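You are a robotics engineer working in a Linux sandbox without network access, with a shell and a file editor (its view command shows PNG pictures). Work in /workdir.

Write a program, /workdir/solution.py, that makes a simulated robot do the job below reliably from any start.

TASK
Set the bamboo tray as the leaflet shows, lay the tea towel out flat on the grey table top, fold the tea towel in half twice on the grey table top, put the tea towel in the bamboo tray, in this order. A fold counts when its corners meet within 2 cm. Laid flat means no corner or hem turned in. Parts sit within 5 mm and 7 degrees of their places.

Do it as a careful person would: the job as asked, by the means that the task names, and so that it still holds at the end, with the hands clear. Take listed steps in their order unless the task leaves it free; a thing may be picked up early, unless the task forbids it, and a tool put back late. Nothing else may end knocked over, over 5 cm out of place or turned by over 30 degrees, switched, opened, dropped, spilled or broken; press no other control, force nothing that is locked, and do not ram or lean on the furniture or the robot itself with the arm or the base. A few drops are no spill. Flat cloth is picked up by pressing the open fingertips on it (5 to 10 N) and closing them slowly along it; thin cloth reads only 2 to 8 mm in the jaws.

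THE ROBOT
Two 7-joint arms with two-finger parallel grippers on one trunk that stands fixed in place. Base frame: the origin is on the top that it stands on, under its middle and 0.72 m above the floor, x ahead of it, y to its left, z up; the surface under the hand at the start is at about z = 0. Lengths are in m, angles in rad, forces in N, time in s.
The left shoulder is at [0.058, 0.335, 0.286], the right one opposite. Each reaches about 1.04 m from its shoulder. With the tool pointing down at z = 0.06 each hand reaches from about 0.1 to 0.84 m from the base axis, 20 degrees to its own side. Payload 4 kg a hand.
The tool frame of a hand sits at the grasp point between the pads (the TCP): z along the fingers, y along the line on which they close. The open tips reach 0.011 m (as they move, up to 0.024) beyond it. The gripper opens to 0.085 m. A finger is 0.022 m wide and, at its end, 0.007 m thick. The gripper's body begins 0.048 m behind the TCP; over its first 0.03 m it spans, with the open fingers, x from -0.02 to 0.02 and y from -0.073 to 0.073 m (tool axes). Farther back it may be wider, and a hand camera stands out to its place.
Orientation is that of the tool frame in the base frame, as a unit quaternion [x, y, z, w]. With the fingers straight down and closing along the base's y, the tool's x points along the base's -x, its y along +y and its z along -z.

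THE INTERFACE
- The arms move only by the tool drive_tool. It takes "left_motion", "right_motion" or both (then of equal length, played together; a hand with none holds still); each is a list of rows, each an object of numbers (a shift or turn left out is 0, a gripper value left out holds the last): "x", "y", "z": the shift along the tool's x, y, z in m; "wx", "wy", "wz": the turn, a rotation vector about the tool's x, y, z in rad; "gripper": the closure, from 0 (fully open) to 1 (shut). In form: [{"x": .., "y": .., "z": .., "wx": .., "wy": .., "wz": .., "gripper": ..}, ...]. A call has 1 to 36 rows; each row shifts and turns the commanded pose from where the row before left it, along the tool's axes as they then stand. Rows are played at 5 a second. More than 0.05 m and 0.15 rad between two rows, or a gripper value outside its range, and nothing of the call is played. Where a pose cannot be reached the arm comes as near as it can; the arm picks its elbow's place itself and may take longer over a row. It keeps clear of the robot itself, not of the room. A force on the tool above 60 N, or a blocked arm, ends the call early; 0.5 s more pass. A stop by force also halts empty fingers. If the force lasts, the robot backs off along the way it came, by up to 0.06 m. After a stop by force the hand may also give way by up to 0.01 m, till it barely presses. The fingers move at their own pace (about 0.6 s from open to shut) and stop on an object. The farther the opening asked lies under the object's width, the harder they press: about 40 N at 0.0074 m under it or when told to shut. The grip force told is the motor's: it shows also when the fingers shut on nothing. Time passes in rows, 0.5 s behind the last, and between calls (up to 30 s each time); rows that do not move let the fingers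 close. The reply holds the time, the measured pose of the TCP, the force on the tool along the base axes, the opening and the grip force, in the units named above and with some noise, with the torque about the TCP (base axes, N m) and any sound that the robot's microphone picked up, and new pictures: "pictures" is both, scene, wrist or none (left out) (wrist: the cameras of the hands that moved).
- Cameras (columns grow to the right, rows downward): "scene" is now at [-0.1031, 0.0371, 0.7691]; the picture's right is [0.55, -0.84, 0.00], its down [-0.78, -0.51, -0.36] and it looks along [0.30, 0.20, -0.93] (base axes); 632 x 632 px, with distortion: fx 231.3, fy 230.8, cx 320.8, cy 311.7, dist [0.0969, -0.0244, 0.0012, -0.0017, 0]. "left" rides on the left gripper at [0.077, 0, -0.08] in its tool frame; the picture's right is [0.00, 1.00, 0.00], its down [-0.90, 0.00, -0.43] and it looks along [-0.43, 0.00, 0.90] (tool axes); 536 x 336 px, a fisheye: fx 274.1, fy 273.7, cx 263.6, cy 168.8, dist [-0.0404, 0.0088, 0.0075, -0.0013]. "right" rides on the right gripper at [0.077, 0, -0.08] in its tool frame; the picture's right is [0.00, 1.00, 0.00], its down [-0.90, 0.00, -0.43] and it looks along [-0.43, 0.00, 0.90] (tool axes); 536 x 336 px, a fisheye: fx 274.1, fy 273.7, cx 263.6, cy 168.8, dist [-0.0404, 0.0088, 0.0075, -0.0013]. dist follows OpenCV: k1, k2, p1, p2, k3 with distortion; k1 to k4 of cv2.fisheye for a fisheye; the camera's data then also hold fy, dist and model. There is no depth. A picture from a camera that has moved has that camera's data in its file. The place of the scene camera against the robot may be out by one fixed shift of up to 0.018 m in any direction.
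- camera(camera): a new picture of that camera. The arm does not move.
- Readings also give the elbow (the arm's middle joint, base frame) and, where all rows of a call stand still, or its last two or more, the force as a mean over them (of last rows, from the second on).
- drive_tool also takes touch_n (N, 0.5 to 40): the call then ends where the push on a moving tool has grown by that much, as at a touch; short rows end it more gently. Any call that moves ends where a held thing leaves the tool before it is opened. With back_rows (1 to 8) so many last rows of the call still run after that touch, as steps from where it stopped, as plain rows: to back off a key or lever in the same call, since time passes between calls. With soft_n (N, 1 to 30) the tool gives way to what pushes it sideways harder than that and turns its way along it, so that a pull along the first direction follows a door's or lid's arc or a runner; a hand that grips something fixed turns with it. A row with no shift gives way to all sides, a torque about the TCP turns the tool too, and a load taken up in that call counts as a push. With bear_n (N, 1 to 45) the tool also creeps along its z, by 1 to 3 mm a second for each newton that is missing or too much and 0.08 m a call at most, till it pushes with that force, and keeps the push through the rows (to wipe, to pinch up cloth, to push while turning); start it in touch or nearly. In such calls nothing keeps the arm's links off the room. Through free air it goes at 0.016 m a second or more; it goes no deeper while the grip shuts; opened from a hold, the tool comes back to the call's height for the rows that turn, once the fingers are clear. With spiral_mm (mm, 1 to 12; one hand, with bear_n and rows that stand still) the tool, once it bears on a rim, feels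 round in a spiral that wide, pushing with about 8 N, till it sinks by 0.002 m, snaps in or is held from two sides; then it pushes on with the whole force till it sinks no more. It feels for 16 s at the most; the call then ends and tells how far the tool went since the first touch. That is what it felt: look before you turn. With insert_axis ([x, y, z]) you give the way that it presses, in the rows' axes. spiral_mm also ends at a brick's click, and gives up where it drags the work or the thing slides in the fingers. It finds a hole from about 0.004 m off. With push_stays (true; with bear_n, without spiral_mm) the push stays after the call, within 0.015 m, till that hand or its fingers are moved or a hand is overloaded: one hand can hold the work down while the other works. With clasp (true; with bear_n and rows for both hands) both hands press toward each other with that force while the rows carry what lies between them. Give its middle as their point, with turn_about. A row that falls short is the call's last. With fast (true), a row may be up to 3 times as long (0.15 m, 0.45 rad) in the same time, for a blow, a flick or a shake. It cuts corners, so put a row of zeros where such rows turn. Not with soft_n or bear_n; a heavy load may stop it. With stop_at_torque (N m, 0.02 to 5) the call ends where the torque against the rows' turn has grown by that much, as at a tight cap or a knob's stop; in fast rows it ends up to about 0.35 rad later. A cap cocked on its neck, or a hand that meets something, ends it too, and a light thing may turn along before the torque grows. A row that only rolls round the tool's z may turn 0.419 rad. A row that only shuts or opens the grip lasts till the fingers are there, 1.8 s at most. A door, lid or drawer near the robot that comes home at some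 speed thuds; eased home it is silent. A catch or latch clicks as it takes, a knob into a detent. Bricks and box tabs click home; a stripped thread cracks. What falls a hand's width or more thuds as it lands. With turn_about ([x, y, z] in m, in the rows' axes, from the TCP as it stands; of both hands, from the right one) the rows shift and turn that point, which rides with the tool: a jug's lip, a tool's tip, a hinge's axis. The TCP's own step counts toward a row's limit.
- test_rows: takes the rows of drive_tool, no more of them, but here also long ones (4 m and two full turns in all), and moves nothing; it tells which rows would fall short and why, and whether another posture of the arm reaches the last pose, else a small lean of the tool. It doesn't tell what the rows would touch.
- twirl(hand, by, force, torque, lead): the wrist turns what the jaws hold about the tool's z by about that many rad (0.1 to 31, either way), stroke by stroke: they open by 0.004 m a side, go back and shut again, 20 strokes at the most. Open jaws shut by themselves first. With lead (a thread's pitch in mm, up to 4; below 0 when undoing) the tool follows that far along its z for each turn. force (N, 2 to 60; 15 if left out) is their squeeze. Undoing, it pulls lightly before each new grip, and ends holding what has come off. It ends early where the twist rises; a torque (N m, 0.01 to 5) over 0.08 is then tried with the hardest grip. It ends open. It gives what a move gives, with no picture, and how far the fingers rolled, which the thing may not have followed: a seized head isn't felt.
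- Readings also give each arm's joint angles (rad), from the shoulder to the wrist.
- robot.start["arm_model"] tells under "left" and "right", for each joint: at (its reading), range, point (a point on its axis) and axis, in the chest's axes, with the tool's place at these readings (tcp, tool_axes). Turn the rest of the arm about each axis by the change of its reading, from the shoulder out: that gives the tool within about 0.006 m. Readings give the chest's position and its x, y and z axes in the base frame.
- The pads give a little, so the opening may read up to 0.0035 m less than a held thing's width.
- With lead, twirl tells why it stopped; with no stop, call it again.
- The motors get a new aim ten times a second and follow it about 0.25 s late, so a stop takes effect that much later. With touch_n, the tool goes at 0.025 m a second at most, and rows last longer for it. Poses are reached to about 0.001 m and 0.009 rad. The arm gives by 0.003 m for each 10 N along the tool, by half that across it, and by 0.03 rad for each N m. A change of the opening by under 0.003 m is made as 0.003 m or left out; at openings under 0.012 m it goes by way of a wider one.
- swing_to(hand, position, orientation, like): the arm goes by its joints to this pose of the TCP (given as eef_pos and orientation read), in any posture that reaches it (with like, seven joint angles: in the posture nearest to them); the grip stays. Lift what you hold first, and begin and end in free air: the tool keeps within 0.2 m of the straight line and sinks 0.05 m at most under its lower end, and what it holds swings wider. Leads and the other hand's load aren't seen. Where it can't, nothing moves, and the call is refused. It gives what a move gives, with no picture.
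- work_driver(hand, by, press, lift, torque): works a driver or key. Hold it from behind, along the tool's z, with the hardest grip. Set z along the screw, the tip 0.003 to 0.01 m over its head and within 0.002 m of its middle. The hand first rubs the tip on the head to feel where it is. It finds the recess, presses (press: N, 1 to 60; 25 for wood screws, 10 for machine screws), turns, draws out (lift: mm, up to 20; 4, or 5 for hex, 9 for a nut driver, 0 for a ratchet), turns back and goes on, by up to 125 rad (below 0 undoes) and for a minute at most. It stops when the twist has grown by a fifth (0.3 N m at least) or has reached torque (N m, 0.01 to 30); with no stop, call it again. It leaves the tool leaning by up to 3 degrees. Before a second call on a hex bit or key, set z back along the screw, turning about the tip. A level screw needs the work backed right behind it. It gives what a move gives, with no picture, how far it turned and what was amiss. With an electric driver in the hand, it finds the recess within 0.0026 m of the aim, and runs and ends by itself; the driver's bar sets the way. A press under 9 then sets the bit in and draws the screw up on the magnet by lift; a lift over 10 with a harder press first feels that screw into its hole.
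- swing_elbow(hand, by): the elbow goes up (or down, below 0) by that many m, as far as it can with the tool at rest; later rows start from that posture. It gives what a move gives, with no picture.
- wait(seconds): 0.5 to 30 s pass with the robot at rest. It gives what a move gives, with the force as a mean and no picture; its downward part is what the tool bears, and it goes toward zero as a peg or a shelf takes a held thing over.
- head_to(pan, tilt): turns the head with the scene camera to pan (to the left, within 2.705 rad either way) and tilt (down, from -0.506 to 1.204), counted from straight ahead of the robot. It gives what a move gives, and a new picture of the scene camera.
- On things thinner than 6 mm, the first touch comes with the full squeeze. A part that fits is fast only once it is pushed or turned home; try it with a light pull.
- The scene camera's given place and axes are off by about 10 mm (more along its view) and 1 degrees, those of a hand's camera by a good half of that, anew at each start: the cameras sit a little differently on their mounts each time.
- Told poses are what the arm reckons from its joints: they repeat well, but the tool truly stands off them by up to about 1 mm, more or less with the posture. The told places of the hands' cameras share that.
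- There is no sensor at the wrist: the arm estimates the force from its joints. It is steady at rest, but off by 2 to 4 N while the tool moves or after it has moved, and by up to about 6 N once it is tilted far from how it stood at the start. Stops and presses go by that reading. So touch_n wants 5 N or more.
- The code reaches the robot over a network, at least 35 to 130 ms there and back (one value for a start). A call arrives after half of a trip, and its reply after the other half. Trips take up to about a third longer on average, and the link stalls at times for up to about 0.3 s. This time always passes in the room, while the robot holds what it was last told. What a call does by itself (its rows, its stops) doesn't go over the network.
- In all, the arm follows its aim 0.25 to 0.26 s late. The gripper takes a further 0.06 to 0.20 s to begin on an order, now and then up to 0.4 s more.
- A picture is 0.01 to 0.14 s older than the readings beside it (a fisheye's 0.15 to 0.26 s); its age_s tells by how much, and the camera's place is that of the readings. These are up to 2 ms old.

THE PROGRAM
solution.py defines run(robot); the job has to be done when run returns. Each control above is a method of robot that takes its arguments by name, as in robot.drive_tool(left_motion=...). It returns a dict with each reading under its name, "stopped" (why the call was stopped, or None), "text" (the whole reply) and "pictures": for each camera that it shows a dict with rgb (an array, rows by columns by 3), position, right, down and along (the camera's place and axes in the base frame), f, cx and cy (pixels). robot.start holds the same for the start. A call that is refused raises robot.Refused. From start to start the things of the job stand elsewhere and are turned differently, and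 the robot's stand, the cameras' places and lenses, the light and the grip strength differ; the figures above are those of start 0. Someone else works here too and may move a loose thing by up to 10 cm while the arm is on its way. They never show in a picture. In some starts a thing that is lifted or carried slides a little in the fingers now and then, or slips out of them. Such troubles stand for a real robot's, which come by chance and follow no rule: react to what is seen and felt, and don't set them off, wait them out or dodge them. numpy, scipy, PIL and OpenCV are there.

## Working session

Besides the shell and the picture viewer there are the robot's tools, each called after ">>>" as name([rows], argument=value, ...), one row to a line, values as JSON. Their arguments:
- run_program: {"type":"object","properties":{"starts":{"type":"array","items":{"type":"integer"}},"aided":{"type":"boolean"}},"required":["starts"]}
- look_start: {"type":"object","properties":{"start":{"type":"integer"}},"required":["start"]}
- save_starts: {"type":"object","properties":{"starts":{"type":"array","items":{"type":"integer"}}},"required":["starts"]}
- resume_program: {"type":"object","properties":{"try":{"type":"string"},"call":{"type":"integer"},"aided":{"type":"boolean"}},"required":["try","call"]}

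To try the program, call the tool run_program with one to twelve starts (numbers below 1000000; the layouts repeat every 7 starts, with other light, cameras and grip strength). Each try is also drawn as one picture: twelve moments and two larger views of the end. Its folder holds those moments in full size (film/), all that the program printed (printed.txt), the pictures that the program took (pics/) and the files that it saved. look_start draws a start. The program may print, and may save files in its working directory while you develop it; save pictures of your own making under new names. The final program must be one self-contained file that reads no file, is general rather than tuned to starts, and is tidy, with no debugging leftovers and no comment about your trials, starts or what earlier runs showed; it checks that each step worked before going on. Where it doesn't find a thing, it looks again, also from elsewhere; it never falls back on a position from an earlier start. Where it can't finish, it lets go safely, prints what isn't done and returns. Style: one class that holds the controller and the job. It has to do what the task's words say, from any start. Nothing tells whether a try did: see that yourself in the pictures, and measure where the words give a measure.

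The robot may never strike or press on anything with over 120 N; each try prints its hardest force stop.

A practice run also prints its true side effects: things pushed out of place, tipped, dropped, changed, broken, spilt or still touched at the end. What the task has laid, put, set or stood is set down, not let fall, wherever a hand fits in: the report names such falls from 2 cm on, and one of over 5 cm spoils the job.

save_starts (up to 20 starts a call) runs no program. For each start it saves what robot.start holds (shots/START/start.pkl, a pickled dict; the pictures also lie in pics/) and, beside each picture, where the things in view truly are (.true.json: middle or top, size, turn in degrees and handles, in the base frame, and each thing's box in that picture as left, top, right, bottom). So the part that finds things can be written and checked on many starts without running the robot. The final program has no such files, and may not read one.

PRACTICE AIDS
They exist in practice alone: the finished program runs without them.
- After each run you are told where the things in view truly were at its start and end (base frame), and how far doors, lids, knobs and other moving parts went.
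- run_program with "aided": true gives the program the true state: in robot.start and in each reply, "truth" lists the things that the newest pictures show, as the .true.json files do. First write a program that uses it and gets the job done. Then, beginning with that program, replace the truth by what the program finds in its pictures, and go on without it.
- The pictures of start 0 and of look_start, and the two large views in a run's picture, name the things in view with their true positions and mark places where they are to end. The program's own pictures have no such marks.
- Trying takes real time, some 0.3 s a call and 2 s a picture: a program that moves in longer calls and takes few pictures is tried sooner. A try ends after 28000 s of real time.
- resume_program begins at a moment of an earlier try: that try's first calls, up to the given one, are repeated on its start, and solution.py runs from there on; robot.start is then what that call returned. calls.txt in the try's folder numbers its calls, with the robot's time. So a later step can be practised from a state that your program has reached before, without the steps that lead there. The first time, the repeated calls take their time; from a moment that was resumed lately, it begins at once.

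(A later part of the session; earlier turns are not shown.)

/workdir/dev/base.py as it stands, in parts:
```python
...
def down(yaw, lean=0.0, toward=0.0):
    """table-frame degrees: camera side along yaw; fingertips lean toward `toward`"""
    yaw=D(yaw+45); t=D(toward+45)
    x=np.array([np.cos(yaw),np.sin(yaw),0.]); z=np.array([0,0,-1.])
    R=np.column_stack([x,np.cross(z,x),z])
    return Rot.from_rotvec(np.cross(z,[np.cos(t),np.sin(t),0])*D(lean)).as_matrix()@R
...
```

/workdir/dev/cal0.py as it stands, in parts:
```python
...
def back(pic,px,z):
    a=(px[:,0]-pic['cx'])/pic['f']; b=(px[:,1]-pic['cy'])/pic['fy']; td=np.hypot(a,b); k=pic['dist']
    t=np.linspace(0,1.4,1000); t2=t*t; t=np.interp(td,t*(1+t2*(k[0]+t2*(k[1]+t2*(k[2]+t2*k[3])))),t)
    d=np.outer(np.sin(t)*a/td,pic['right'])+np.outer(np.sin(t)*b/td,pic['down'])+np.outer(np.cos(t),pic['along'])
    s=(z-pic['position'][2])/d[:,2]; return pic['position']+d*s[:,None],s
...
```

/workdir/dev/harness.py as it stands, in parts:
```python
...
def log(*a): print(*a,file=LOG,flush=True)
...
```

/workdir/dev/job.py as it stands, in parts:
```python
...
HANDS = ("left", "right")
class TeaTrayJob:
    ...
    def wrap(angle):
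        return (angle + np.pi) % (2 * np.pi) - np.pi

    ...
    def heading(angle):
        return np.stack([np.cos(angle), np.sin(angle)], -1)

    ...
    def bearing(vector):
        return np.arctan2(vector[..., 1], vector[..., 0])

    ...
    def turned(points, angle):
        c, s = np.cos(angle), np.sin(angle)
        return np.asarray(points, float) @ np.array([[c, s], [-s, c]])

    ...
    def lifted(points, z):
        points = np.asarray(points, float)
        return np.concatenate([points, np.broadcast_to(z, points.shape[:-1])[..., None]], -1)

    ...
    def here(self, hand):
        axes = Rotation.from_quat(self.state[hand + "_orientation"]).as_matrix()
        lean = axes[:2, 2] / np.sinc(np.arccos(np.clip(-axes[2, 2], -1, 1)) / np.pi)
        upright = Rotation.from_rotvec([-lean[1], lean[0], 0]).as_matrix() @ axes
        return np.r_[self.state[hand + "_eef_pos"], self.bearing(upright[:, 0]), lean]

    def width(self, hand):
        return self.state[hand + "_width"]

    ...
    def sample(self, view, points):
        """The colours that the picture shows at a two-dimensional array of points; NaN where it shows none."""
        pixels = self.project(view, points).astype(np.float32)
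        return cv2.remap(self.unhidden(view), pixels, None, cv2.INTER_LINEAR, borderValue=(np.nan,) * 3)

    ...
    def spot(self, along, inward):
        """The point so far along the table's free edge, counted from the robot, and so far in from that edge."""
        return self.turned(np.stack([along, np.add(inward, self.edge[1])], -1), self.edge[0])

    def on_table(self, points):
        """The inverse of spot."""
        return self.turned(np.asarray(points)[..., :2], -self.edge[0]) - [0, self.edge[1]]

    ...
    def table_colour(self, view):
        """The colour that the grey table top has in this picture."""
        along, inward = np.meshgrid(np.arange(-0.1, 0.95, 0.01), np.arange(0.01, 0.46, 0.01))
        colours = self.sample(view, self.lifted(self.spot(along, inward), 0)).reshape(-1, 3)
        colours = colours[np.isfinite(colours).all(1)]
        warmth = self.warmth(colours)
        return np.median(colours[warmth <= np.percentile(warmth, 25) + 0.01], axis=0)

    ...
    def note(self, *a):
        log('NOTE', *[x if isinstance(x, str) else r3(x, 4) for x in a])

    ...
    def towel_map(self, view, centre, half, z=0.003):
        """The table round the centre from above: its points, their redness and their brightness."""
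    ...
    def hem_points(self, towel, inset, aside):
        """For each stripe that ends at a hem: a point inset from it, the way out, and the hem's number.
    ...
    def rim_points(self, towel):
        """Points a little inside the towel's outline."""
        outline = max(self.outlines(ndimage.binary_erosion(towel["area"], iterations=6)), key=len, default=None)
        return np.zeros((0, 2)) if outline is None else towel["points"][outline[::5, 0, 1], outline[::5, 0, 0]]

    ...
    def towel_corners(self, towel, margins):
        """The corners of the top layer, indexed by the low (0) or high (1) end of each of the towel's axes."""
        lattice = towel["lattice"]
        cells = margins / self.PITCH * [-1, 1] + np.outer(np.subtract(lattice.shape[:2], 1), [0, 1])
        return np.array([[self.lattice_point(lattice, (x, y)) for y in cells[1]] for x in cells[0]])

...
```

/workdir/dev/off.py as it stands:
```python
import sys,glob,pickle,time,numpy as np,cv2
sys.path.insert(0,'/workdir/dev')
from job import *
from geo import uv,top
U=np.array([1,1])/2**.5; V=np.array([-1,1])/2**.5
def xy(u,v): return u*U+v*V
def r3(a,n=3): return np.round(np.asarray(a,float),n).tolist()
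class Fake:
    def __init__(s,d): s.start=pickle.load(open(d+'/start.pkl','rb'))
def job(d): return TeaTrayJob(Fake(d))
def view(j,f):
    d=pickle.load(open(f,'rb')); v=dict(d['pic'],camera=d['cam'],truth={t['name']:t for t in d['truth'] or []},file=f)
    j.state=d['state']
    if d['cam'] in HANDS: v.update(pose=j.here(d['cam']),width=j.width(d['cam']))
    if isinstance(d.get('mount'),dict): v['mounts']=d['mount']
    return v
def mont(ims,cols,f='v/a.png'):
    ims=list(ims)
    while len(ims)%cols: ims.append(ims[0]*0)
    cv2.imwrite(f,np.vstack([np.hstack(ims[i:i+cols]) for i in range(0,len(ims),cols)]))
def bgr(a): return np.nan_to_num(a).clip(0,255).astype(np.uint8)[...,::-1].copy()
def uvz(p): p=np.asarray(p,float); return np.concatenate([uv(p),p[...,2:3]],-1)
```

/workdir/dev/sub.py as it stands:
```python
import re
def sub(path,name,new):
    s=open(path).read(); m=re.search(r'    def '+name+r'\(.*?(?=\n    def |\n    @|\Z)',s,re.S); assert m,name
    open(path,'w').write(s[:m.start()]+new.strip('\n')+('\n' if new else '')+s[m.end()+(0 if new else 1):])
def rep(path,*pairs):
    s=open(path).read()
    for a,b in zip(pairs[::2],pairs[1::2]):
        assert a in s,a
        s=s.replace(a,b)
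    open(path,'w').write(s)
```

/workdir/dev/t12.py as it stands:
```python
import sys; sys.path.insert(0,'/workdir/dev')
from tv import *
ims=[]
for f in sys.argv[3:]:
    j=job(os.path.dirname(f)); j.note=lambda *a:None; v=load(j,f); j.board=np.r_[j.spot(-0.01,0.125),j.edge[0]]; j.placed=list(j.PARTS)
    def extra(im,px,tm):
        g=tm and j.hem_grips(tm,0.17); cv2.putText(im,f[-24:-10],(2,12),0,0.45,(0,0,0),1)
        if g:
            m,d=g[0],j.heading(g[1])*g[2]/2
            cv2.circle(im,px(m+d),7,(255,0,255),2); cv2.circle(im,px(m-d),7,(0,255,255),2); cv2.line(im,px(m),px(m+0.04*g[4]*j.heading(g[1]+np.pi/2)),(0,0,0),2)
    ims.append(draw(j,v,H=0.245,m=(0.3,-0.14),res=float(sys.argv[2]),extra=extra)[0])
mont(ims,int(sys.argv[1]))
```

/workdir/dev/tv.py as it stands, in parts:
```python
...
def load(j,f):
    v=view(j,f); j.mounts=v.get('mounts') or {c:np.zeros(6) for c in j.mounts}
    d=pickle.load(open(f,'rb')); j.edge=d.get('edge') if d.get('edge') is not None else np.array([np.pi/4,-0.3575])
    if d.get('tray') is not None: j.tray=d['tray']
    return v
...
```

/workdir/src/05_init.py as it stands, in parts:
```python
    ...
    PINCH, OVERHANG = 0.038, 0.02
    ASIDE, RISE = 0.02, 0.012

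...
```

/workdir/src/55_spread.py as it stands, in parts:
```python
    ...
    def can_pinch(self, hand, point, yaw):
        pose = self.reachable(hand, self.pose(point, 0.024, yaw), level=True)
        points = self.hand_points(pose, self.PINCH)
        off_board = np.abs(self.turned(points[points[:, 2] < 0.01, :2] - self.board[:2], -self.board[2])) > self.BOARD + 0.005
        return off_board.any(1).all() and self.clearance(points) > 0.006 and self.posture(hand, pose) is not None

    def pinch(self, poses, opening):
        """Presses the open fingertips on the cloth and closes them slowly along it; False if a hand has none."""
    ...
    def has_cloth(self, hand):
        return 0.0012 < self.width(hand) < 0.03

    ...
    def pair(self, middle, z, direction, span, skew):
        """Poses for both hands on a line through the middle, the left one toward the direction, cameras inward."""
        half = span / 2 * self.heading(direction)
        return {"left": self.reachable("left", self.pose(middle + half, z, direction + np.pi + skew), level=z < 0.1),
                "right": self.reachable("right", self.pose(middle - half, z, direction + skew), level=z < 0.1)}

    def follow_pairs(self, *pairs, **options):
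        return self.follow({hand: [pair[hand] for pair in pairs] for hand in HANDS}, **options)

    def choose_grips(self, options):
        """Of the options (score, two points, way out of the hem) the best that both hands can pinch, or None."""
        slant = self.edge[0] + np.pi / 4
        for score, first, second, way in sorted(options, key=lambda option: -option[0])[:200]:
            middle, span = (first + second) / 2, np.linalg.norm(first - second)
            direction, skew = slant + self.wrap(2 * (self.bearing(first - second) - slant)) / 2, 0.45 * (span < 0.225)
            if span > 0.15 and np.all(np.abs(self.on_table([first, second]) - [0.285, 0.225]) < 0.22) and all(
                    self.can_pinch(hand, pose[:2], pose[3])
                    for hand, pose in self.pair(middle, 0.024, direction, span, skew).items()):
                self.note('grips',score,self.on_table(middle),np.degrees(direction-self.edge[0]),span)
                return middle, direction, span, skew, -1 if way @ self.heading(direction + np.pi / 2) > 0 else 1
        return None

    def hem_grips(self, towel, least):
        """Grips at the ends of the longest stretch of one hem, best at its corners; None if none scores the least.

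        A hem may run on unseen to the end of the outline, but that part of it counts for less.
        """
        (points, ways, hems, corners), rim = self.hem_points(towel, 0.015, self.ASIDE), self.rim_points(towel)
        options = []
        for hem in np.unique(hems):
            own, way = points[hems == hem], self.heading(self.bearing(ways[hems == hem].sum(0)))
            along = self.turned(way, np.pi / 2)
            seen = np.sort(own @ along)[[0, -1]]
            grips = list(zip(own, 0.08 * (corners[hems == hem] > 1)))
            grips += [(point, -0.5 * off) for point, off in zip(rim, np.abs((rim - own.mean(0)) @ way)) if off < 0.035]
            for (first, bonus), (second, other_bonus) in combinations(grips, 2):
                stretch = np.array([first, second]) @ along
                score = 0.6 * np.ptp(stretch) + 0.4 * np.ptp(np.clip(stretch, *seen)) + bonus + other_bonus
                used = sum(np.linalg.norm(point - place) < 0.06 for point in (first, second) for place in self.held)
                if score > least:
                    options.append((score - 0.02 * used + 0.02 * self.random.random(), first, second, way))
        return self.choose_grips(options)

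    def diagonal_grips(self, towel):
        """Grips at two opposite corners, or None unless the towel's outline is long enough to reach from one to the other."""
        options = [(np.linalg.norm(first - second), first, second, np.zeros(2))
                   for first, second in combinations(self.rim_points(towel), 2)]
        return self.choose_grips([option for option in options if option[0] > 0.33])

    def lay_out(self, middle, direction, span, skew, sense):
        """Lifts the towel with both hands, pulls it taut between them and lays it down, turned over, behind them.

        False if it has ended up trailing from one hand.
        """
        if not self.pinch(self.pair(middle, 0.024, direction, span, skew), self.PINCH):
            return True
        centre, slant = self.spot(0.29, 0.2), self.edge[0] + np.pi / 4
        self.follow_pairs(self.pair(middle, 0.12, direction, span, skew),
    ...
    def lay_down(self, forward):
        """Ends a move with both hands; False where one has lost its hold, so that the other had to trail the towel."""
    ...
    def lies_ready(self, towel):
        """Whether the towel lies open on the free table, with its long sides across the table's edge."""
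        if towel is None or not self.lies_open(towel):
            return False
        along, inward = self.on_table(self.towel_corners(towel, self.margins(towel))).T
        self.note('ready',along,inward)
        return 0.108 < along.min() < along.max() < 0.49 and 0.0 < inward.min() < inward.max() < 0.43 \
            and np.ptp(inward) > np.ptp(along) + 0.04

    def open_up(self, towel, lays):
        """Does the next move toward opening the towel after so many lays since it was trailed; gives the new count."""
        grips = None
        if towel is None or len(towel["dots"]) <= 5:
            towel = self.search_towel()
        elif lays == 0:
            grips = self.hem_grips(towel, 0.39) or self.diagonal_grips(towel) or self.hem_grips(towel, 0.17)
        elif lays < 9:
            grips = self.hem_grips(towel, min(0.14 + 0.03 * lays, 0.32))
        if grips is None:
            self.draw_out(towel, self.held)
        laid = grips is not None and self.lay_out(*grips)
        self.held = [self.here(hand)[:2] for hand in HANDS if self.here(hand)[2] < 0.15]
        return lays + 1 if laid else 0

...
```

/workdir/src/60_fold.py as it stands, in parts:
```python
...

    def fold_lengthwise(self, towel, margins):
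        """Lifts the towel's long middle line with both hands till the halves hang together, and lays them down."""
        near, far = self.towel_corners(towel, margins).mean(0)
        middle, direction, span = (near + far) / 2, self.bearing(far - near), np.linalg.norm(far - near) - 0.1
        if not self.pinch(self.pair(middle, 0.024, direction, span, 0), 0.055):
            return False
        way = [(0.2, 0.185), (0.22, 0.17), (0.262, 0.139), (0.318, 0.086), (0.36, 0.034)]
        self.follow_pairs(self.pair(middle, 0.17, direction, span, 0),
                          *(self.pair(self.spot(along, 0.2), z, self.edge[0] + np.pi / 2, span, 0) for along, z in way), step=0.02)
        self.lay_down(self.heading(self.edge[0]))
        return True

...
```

View /workdir/v/a.png

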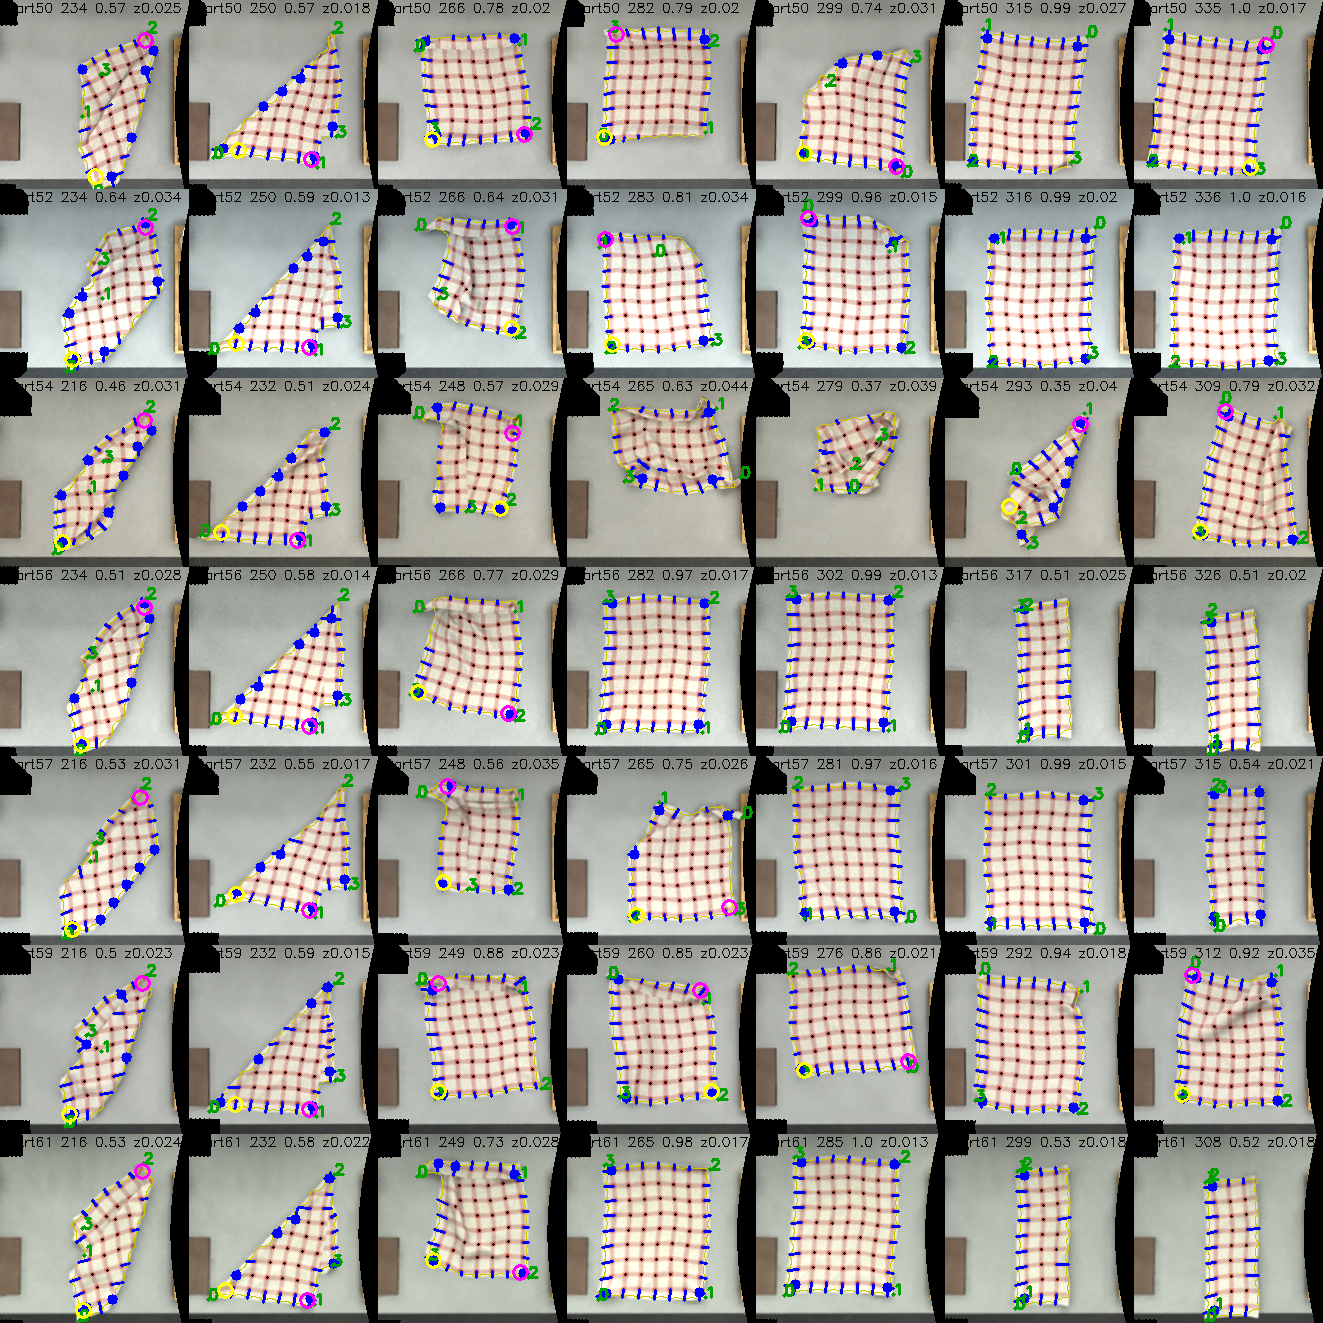

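```bash
cd /workdir && python3 - <<'E'
import sys; sys.path.insert(0,'/workdir/dev')
from sub import *
F='src/55_spread.py'
sub(F,'choose_grips','''
    def choose_grips(self, options):
        """Of the options the best that both hands can pinch, or None.

        An option is a score, the way out of the hem, and for either grip its point and how far the hem runs on beyond it.
        """
        slant = self.edge[0] + np.pi / 4
        for score, way, *grips in sorted(options, key=lambda option: -option[0])[:200]:
            (left, beyond_left), (right, beyond_right) = sorted(grips, key=lambda grip: -grip[0] @ self.heading(slant))
            middle, direction, span = (left + right) / 2, self.bearing(left - right), np.linalg.norm(left - right)
            direction, skew = slant + self.wrap(direction - slant), 0.45 * (span < 0.225)
            if span > 0.15 and np.all(np.abs(self.on_table([left, right]) - [0.285, 0.225]) < 0.22) and all(
                    self.can_pinch(hand, pose[:2], pose[3])
                    for hand, pose in self.pair(middle, 0.024, direction, span, skew).items()):
                self.note('grips',score,self.on_table(middle),np.degrees(direction-self.edge[0]),span)
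                sense = -1 if way @ self.heading(direction + np.pi / 2) > 0 else 1
                return middle, direction, span, skew, sense, (beyond_left, beyond_right)
        return None
''')
sub(F,'hem_grips','''
    def hem_grips(self, towel, least, trust=0.6):
        """Grips near the ends of the longest stretch of one hem; None if none scores the least.

        A hem may run on unseen to the end of the outline, but that part counts only so far as it is trusted.
        A plain corner is gripped well aside, since a pinch would leave it creased.
        """
        (points, ways, hems, corners), rim = self.hem_points(towel, 0.015, 0), self.rim_points(towel)
        options = []
        for hem in np.unique(hems):
            own, way = points[hems == hem], self.heading(self.bearing(ways[hems == hem].sum(0)))
            along, middle = self.turned(way, np.pi / 2), own.mean(0)
            seen = np.sort(own @ along)[[0, -1]]
            in_line = rim[np.abs((rim - middle) @ way) < 0.035]
            grips = [(point, 0.02, -0.5 * abs((point - middle) @ way)) for point in in_line]
            for point, corner in zip(own, corners[hems == hem]):
                outward = along * np.sign((point - middle) @ along)
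                if corner > 1 and np.all((in_line - point) @ outward < 0.01):
                    grips.append((point - self.ASIDE * outward, self.ASIDE, 0.06))
                elif corner < 2:
                    grips.append((point, 0.02, 0))
            for first, second in combinations(grips, 2):
                stretch = np.sort([first[0] @ along, second[0] @ along])
                length = np.ptp(stretch) + first[1] + second[1]
                unseen = max(seen[0] - stretch[0], 0) + max(stretch[1] - seen[1], 0)
                score = length - (1 - trust) * unseen + first[2] + second[2]
                used = sum(np.linalg.norm(grip[0] - place) < 0.07 for grip in (first, second) for place in self.held)
                if score > least and length < 0.39:
                    options.append((score - 0.02 * used + 0.02 * self.random.random(), way, first[:2], second[:2]))
        return self.choose_grips(options)
''')
sub(F,'diagonal_grips','''
    def diagonal_grips(self, towel):
        """Grips at two opposite corners, or None unless the towel's outline is long enough to reach from one to the other."""
        options = [(np.linalg.norm(first - second), np.zeros(2), (first, 0.02), (second, 0.02))
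                   for first, second in combinations(self.rim_points(towel), 2)]
        return self.choose_grips([option for option in options if option[0] > 0.33])

    def sweep(self, end, direction, span, skew, forward, drop):
        """Lays down what hangs so far from both hands, which end about this point; its low hem is first swept back."""
        way = [(drop + 0.035, self.here("left")[2]), (drop + 0.035, drop + 0.015), (drop - 0.055, drop - 0.035), (0, 0.034)]
        if all(self.has_cloth(hand) for hand in HANDS):
            self.follow_pairs(*(self.pair(end - back * forward, z, direction, span, skew) for back, z in way), step=0.025)
        return self.lay_down(forward)
''')
sub(F,'lay_out','''
    def lay_out(self, middle, direction, span, skew, sense, beyond):
        """Lifts the towel with both hands, pulls it taut between them and lays it down, turned over, behind them.

        False if it has ended up trailing from one hand.
        """
        if not self.pinch(self.pair(middle, 0.024, direction, span, skew), self.PINCH):
            return True
        centre, slant = self.spot(0.29, 0.205), self.edge[0] + np.pi / 4
        self.follow_pairs(self.pair(middle, 0.12, direction, span, skew),
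                          self.pair((middle + centre) / 2, 0.28, (direction + slant) / 2, span, skew),
                          self.pair(centre, 0.39, slant, span, skew))
        if all(self.has_cloth(hand) for hand in HANDS):
            self.follow_pairs(self.pair(centre, 0.39, slant, 0.44, skew), step=0.002, touch_n=5)
        span = np.linalg.norm(self.here("left")[:2] - self.here("right")[:2]) - 0.006
        self.note('span',span,self.width('left'),self.width('right'),beyond)
        if span + sum(beyond) > 0.395:
            direction, sense, reach, drop = slant, 1, 0.0, 0.21
        elif span + sum(beyond) > 0.315:
            direction, reach, drop = self.edge[0] + np.pi / 2, 0.118, 0.255
        else:
            centre, direction, reach, drop = self.spot(max(0.29, 0.405 - span / 2), 0.205), self.edge[0], 0.157, 0.335
        forward = sense * self.heading(direction + np.pi / 2)
        end = centre + reach * forward + (beyond[1] - beyond[0]) / 2 * self.heading(direction)
        return self.sweep(end, direction, span, skew, forward, drop)
''')
rep(F,'self.hem_grips(towel, 0.39) or self.diagonal_grips(towel) or self.hem_grips(towel, 0.17)','self.diagonal_grips(towel) or self.hem_grips(towel, 0.2)',
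 'grips = self.hem_grips(towel, min(0.14 + 0.03 * lays, 0.32))','grips = self.hem_grips(towel, min(0.17 + 0.03 * lays, 0.34), 1 if lays == 1 else 0.6)',
 '0.108 < along.min() < along.max() < 0.49 and 0.0 < inward.min()','0.108 < along.min() < along.max() < 0.49 and -0.005 < inward.min()')
sub('src/60_fold.py','fold_lengthwise','''
    def fold_lengthwise(self, towel, margins):
        """Lifts the towel's long middle line with both hands till the halves hang together, and lays them down."""
        near, far = self.towel_corners(towel, margins).mean(0)
        middle, direction, span = (near + far) / 2, self.bearing(far - near), np.linalg.norm(far - near) - 0.12
        if not self.pinch(self.pair(middle, 0.024, direction, span, 0), 0.055):
            return False
        self.follow_pairs(self.pair(middle, 0.18, direction, span, 0), step=0.02)
        self.sweep(self.spot(0.36, 0.2), self.edge[0] + np.pi / 2, span, 0, self.heading(self.edge[0]), 0.144)
        return True
''')
rep('src/05_init.py','ASIDE, RISE = 0.02, 0.012','ASIDE, RISE = 0.06, 0.012')
rep('dev/t12.py','j.hem_grips(tm,0.17)','j.hem_grips(tm,0.2,1 if f in sys.argv[3:12] else 0.6)')
E
./mk.sh dev/c3.py; R=runs/054_start; python3 dev/t12.py 7 0.0026 ${R}50/p0250_r* ${R}52/p0250_r* ${R}54/p0232_r* ${R}56/p0250_r* ${R}57/p0232_r* ${R}59/p0232_r* ${R}61/p0232_r* runs/053_start38/p0251_r* runs/053_start46/p0321_r* ${R}50/p0{266,282,299,315}_r* ${R}52/p0{266,283,299,316}_r* ${R}54/p0{248,265,309}_r* ${R}56/p0{266,282}_r* ${R}57/p0{248,265}_r* ${R}59/p0{249,276,292}_r* ${R}61/p0249_r*
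```

```text
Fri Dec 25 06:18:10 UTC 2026
```

View /workdir/v/a.png

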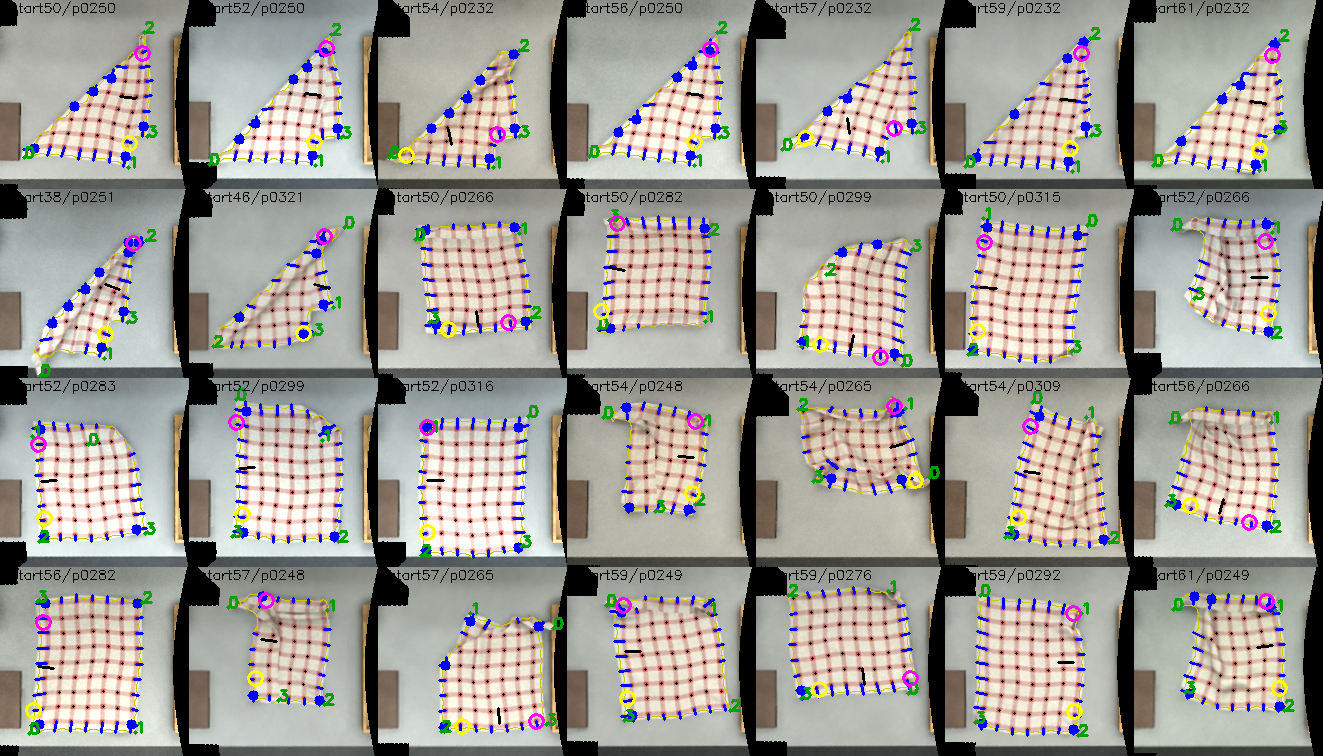

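```bash
cd /workdir && cat > dev/t13.py <<'E'
import sys; sys.path.insert(0,'/workdir/dev')
from tv import *
for R in sorted(glob.glob('runs/05[34]_*')):
    j=job(R); fs=sorted(glob.glob(R+'/p0*right.pkl'))[-6:]
    for f in fs:
        v=load(j,f)
        if abs(v['pose'][2]-0.36)>0.01: continue
        t=j.towel_map(v,j.spot(0.31,0.2),0.34)
        if t is None: continue
        c=np.log((j.sample(v,j.lifted(t['points'],0.003))+10)/(j.table_colour(v)+10)); d=ndimage.distance_transform_edt(~t['area'])*0.002; ok=j.on_table(t['points'])[...,1]>0.005
        print(R[-7:],*[f"ch{k} white {np.nanpercentile(c[...,k][t['area']],[60,80]).round(2)} ring {np.nanpercentile(c[...,k][(d>0.025)&(d<0.04)&ok],[5,50,99]).round(2)}" for k in (0,2)]); break
E
python3 dev/t13.py
```

```text
start38 ch0 white [0.31 0.37] ring [-0.07  0.12  0.25] ch2 white [0.12 0.25] ring [-0.07  0.12  0.25]
start39 ch0 white [0.21 0.24] ring [-0.32  0.03  0.07] ch2 white [0.06 0.15] ring [-0.6   0.03  0.07]
start40 ch0 white [0.23 0.28] ring [-0.38  0.05  0.09] ch2 white [0.06 0.17] ring [-0.61  0.04  0.09]
start41 ch0 white [0.34 0.38] ring [-0.06  0.11  0.21] ch2 white [0.2  0.29] ring [-0.06  0.11  0.21]
start42 ch0 white [0.24 0.3 ] ring [-0.29  0.04  0.2 ] ch2 white [0.07 0.17] ring [-0.29  0.04  0.2 ]
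start43 ch0 white [0.23 0.27] ring [-0.42  0.06  0.13] ch2 white [0.08 0.18] ring [-0.43  0.06  0.14]
start44 ch0 white [0.23 0.29] ring [-0.22  0.04  0.11] ch2 white [0.07 0.19] ring [-0.24  0.04  0.11]
start45 ch0 white [0.22 0.25] ring [-0.03  0.03  0.09] ch2 white [0.08 0.16] ring [-0.03  0.03  0.09]
start46 ch0 white [0.22 0.26] ring [-0.42  0.04  0.09] ch2 white [0.07 0.17] ring [-0.7   0.04  0.08]
start47 ch0 white [0.28 0.33] ring [-0.26  0.11  0.17] ch2 white [0.09 0.22] ring [-0.37  0.11  0.17]
start48 ch0 white [0.22 0.27] ring [-0.03  0.03  0.1 ] ch2 white [0.04 0.15] ring [-0.04  0.03  0.09]
start49 ch0 white [0.24 0.29] ring [-0.38  0.09  0.15] ch2 white [0.06 0.18] ring [-0.66  0.09  0.15]
start50 ch0 white [0.25 0.29] ring [-0.08 -0.    0.15] ch2 white [0.11 0.2 ] ring [-0.09 -0.    0.16]
start51 ch0 white [0.18 0.23] ring [-0.15  0.04  0.11] ch2 white [0.04 0.15] ring [-0.15  0.04  0.11]
start52 ch0 white [0.38 0.45] ring [-0.07  0.14  0.3 ] ch2 white [0.21 0.31] ring [-0.06  0.13  0.28]
start53 ch0 white [0.25 0.28] ring [-0.04  0.05  0.13] ch2 white [0.13 0.2 ] ring [-0.05  0.05  0.13]
start54 ch0 white [0.18 0.23] ring [-0.18  0.    0.12] ch2 white [-0.    0.12] ring [-0.2  -0.    0.12]
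start55 ch0 white [0.28 0.31] ring [-0.35  0.03  0.16] ch2 white [0.14 0.22] ring [-0.63  0.03  0.15]
start56 ch0 white [0.29 0.35] ring [-0.13  0.06  0.24] ch2 white [0.14 0.24] ring [-0.14  0.07  0.24]
start57 ch0 white [0.26 0.31] ring [-0.15  0.05  0.17] ch2 white [0.09 0.2 ] ring [-0.16  0.05  0.18]
start58 ch0 white [0.21 0.26] ring [-0.19  0.01  0.13] ch2 white [0.07 0.17] ring [-0.19  0.01  0.13]
start59 ch0 white [0.24 0.29] ring [-0.06  0.04  0.09] ch2 white [0.09 0.19] ring [-0.06  0.04  0.09]
start60 ch0 white [0.25 0.29] ring [-0.07  0.04  0.12] ch2 white [0.1  0.18] ring [-0.07  0.04  0.12]
start61 ch0 white [0.28 0.32] ring [-0.14  0.07  0.15] ch2 white [0.14 0.22] ring [-0.14  0.07  0.15]
```

```bash
cd /workdir; wc -l src/* dev/c3.py dev/harness.py; cat mk.sh; cat src/00_head* src/05_init* src/10_motion*
```

```text
   19 src/00_head.py
   44 src/05_init.py
  178 src/10_motion.py
  114 src/20_camera.py
   51 src/25_table.py
   89 src/30_tray.py
  264 src/35_rings.py
   35 src/40_board.py
  165 src/50_cloth.py
  280 src/55_spread.py
  141 src/60_fold.py
   48 src/80_job.py
   32 dev/c3.py
  115 dev/harness.py
 1575 total
#!/bin/bash
# mk.sh [experiment.py]: builds solution.py from src (with the dev harness if an experiment is given)
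cd /workdir
cat src/[0-8]*.py > dev/job.py
if [ -n "$1" ]; then cat dev/job.py dev/harness.py "$1" > solution.py; else cat dev/job.py src/9*.py > solution.py; fi
python3 -m py_compile solution.py && date
"""Sets a tea tasting tray as its leaflet shows, then spreads, folds and stows the tea towel.

A pose is [x, y, z, yaw, lean_x, lean_y] in the base frame: the fingers point down, the hand's
camera stands out toward yaw, and the fingertips are tipped along the lean vector (rad).
"""
from itertools import combinations

import cv2
import numpy as np
from scipy import ndimage
from scipy.optimize import least_squares
from scipy.sparse.csgraph import connected_components
from scipy.spatial.transform import Rotation

UP = np.array([0.0, 0.0, 1.0])
HANDS = ("left", "right")


class TeaTrayJob:
    WRIST = 0.31

    # The tray in its own axes: half sides, heights, and the wells from the largest to the smallest.
    TRAY = np.array([0.13, 0.16])
    RIM, BLOCK, FLOOR = 0.024, 0.018, 0.006
    WELLS = np.array([[-0.0931, 0.1155], [-0.0143, 0.1155], [0.0534, 0.1155], [0.1063, 0.1155]])
    WELL_RADII = (0.0288, 0.0208, 0.0167, 0.0116)
    RECESS = np.array([0.0, -0.041])
    BOARD = np.array([0.115, 0.075])

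    # The parts in the leaflet's order. A part is known by the circles (rings) that it shows at the
    # height rim; it is gripped with the fingertips depth below its top, and ends with its foot at seat.
    PARTS = {
        "cup": dict(height=0.062, rim=0.062, rings=(0.0283, 0.024), grip=0.055, depth=0.03, well=0, seat=0.006),
        "infuser": dict(height=0.052, rim=0.052, rings=(0.029, 0.0272), grip=0.058, depth=0.013, well=0, seat=0.026,
                        into="cup"),
        "lid": dict(height=0.029, rim=0.011, rings=(0.0293,), grip=0.0156, depth=0.014, well=0, seat=0.071,
                    into="infuser"),
        "bowl": dict(height=0.042, rim=0.042, rings=(0.029, 0.026), grip=0.0565, depth=0.018, well=1, seat=0.006,
                     tint=(-1.0, 2.0, -1.0)),
        "jar": dict(height=0.052, rim=0.051, rings=(0.015,), grip=0.031, depth=0.026, well=2, seat=0.006),
        "timer": dict(height=0.072, rim=0.072, rings=(0.0108,), grip=0.022, depth=0.028, well=3, seat=0.006,
                      tint=(-0.5, 0.0, 0.5)),
    }

    # The towel's stripes cross in a lattice of this pitch and count; maps of it have this pixel.
    PITCH, LATTICE, PIXEL = 0.04, (9, 7), 0.002
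    # The opening for a pinch, the least span of a grip on a long hem, and how far an end is drawn over the table's edge.
    PINCH, OVERHANG = 0.038, 0.02
    ASIDE, RISE = 0.06, 0.012

    def __init__(self, robot):
        self.robot = robot
        self.state = robot.start
        self.arms = robot.start["arm_model"]
        self.mounts = {camera: np.zeros(6) for camera in HANDS + ("scene",)}
        self.edge = None
        self.tray = None
        self.board = None
        self.loose = {}
        self.placed = []
        self.held = []
        self.random = np.random.default_rng(0)

    # ------------------------------------------------------------------ geometry

    @staticmethod
    def wrap(angle):
        return (angle + np.pi) % (2 * np.pi) - np.pi

    @staticmethod
    def heading(angle):
        return np.stack([np.cos(angle), np.sin(angle)], -1)

    @staticmethod
    def bearing(vector):
        return np.arctan2(vector[..., 1], vector[..., 0])

    @staticmethod
    def turned(points, angle):
        c, s = np.cos(angle), np.sin(angle)
        return np.asarray(points, float) @ np.array([[c, s], [-s, c]])

    @staticmethod
    def lifted(points, z):
        points = np.asarray(points, float)
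        return np.concatenate([points, np.broadcast_to(z, points.shape[:-1])[..., None]], -1)

    @staticmethod
    def pose(xy, z, yaw, lean=(0.0, 0.0)):
        return np.array([xy[0], xy[1], z, yaw, lean[0], lean[1]], float)

    @staticmethod
    def raised(pose, by):
        return pose + [0, 0, by, 0, 0, 0]

    @staticmethod
    def tool_axes(pose):
        c, s = np.cos(pose[3]), np.sin(pose[3])
        upright = np.array([[c, s, 0], [s, -c, 0], [0, 0, -1]])
        return Rotation.from_rotvec([pose[5], -pose[4], 0]).as_matrix() @ upright

    @staticmethod
    def tip_reach(width):
        """How far the fingertips stand out beyond the TCP at this opening."""
        return 0.024 - 0.013 * (width / 0.085) ** 2.6

    # ------------------------------------------------------------------ arms

    def here(self, hand):
        axes = Rotation.from_quat(self.state[hand + "_orientation"]).as_matrix()
        lean = axes[:2, 2] / np.sinc(np.arccos(np.clip(-axes[2, 2], -1, 1)) / np.pi)
        upright = Rotation.from_rotvec([-lean[1], lean[0], 0]).as_matrix() @ axes
        return np.r_[self.state[hand + "_eef_pos"], self.bearing(upright[:, 0]), lean]

    def width(self, hand):
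        return self.state[hand + "_width"]

    def foot(self, hand):
        """Where the arm stands on the table."""
        return np.add(self.arms[hand]["point"][0], self.state["chest position"])[:2]

    def outward(self, hand, pose):
        """The bearing of the wrist from the arm's foot."""
        return self.bearing(pose[:2] - self.WRIST * self.tool_axes(pose)[:2, 2] - self.foot(hand))

    def forward_kinematics(self, hand, joints):
        arm = self.arms[hand]
        turn, shift = np.eye(3), np.array(self.state["chest position"], float)
        points, axes = [], []
        for point, axis, rest, angle in zip(arm["point"], arm["axis"], arm["at"], joints):
            points.append(turn @ point + shift)
            axes.append(turn @ axis)
            turn = turn @ cv2.Rodrigues(np.multiply(axis, angle - rest))[0]
            shift = points[-1] - turn @ point
        return turn @ arm["tcp"] + shift, turn @ np.transpose(arm["tool_axes"]), np.array(points), np.array(axes)

    def posture(self, hand, pose):
        """Joint angles that reach the pose with the elbow up, or None."""
        sense, out = self.arms[hand]["axis"][0][2], self.outward(hand, pose)
        joints = np.array([sense * out, 0.6, 0, 1.5, 0, 1.0, sense * self.wrap(pose[3] - out)])
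        low, high = np.transpose(self.arms[hand]["range"])
        wanted = self.tool_axes(pose)
        for _ in range(30):
            tcp, tool, points, axes = self.forward_kinematics(hand, joints)
            error = np.r_[pose[:3] - tcp, 0.3 * Rotation.from_matrix(wanted @ tool.T).as_rotvec()]
            if np.linalg.norm(error) < 1e-3:
                return joints
            jacobian = np.vstack([np.cross(axes, tcp - points).T, 0.3 * axes.T])
            jacobian[:, 2] = 0
            joints += jacobian.T @ np.linalg.solve(jacobian @ jacobian.T + 1e-3 * np.eye(6), error)
            joints = np.clip(joints, low + 0.03, high - 0.03)
        return None

    def reachable(self, hand, pose, level=False):
        """The pose, leaned as little as the arm needs to reach it; if level, both fingertips stay equally high."""
        away = self.heading(self.bearing(pose[:2] - self.foot(hand)))
        if np.linalg.norm(pose[:2] - self.foot(hand)) < 0.35:
            away = -away
        if level:
            away = self.heading(pose[3]) * np.sign(away @ self.heading(pose[3]))
        for lean in np.arange(0, 0.3 if level else 1.1, 0.04):
            leaned = pose + np.r_[0, 0, 0, 0, lean * away]
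            if self.posture(hand, leaned) is not None:
                return leaned
        return pose

    def unwound(self, hand, poses):
        """The present pose and the given ones, with yaws that keep the last joint off its stops."""
        path = [self.here(hand)]
        out = self.outward(hand, path[0])
        joint = self.arms[hand]["axis"][0][2] * self.state[hand + "_joint angles"][6]
        twist = joint + self.wrap(path[0][3] - out - joint)
        for pose in poses:
            new_out = self.outward(hand, pose)
            new_twist = self.wrap(pose[3] - new_out)
            path.append(np.r_[pose[:3], path[-1][3] + new_twist - twist + self.wrap(new_out - out), pose[4:]])
            out, twist = new_out, new_twist

    def drive(self, rows, **options):
        """Plays rows for one hand or both; False if the robot stopped early."""
        for first in range(0, len(next(iter(rows.values()))), 36):
            motion = {hand + "_motion": part[first:first + 36] for hand, part in rows.items()}
            self.state = self.robot.drive_tool(**motion, **options)
            if self.state["stopped"]:
                return False
        return True

    def follow(self, ways, step=0.04, opening=None, gradually=False, **options):
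        """Takes each hand in ways through its poses, in step with the other, by at most step a row."""
        paths = {hand: self.unwound(hand, poses) for hand, poses in ways.items()}
        legs = np.diff(list(paths.values()), axis=1)
        needed = np.maximum(np.linalg.norm(legs[..., :3], axis=-1) / step,
                            np.linalg.norm(legs[..., 3:], axis=-1) / min(0.13, 4 * step))
        counts = np.maximum(1, np.ceil(needed.max(0))).astype(int)
        rows = {}
        for hand, path in paths.items():
            poses = [path[0]]
            for start, end, count in zip(path, path[1:], counts):
                poses.extend(np.linspace(start, end, count + 1)[1:])
            rows[hand] = []
            for start, end in zip(poses, poses[1:]):
                axes = self.tool_axes(start)
                turn = Rotation.from_matrix(axes.T @ self.tool_axes(end)).as_rotvec()
                values = np.r_[axes.T @ (end - start)[:3], turn].tolist()
                rows[hand].append(dict(zip(("x", "y", "z", "wx", "wy", "wz"), values)))
            if opening is not None:
                widths = np.linspace(self.width(hand), opening, len(poses) if gradually else 2)[1:]
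                for row, width in zip(rows[hand], widths):
                    row["gripper"] = self.closure(width)
        return self.drive(rows, **options)

    def move(self, hand, *poses, **options):
        return self.follow({hand: poses}, **options)

    def miss(self, hand, pose):
        return np.linalg.norm(self.here(hand)[:3] - pose[:3])

    def swing(self, hand, pose):
        """Goes to a pose in free air by the joints, which also brings the elbow up."""
        joints = self.posture(hand, pose)
        if joints is None:
            return False
        try:
            self.state = self.robot.swing_to(
                hand=hand, position=pose[:3].tolist(), like=joints.tolist(),
                orientation=Rotation.from_matrix(self.tool_axes(pose)).as_quat().tolist())
        except self.robot.Refused:
            return False
        return self.miss(hand, pose) < 0.01

    @staticmethod
    def closure(opening):
        return float(np.clip(1 - opening / 0.085, 0, 1))

    def set_opening(self, hands, opening, rows=1):
        """Opens or shuts the fingers, the more slowly the more rows it is spread over."""
        motion = {hand: [{"gripper": self.closure(width)}
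                         for width in np.linspace(self.width(hand), opening, rows + 1)[1:]] for hand in hands}
        self.drive(motion)
```

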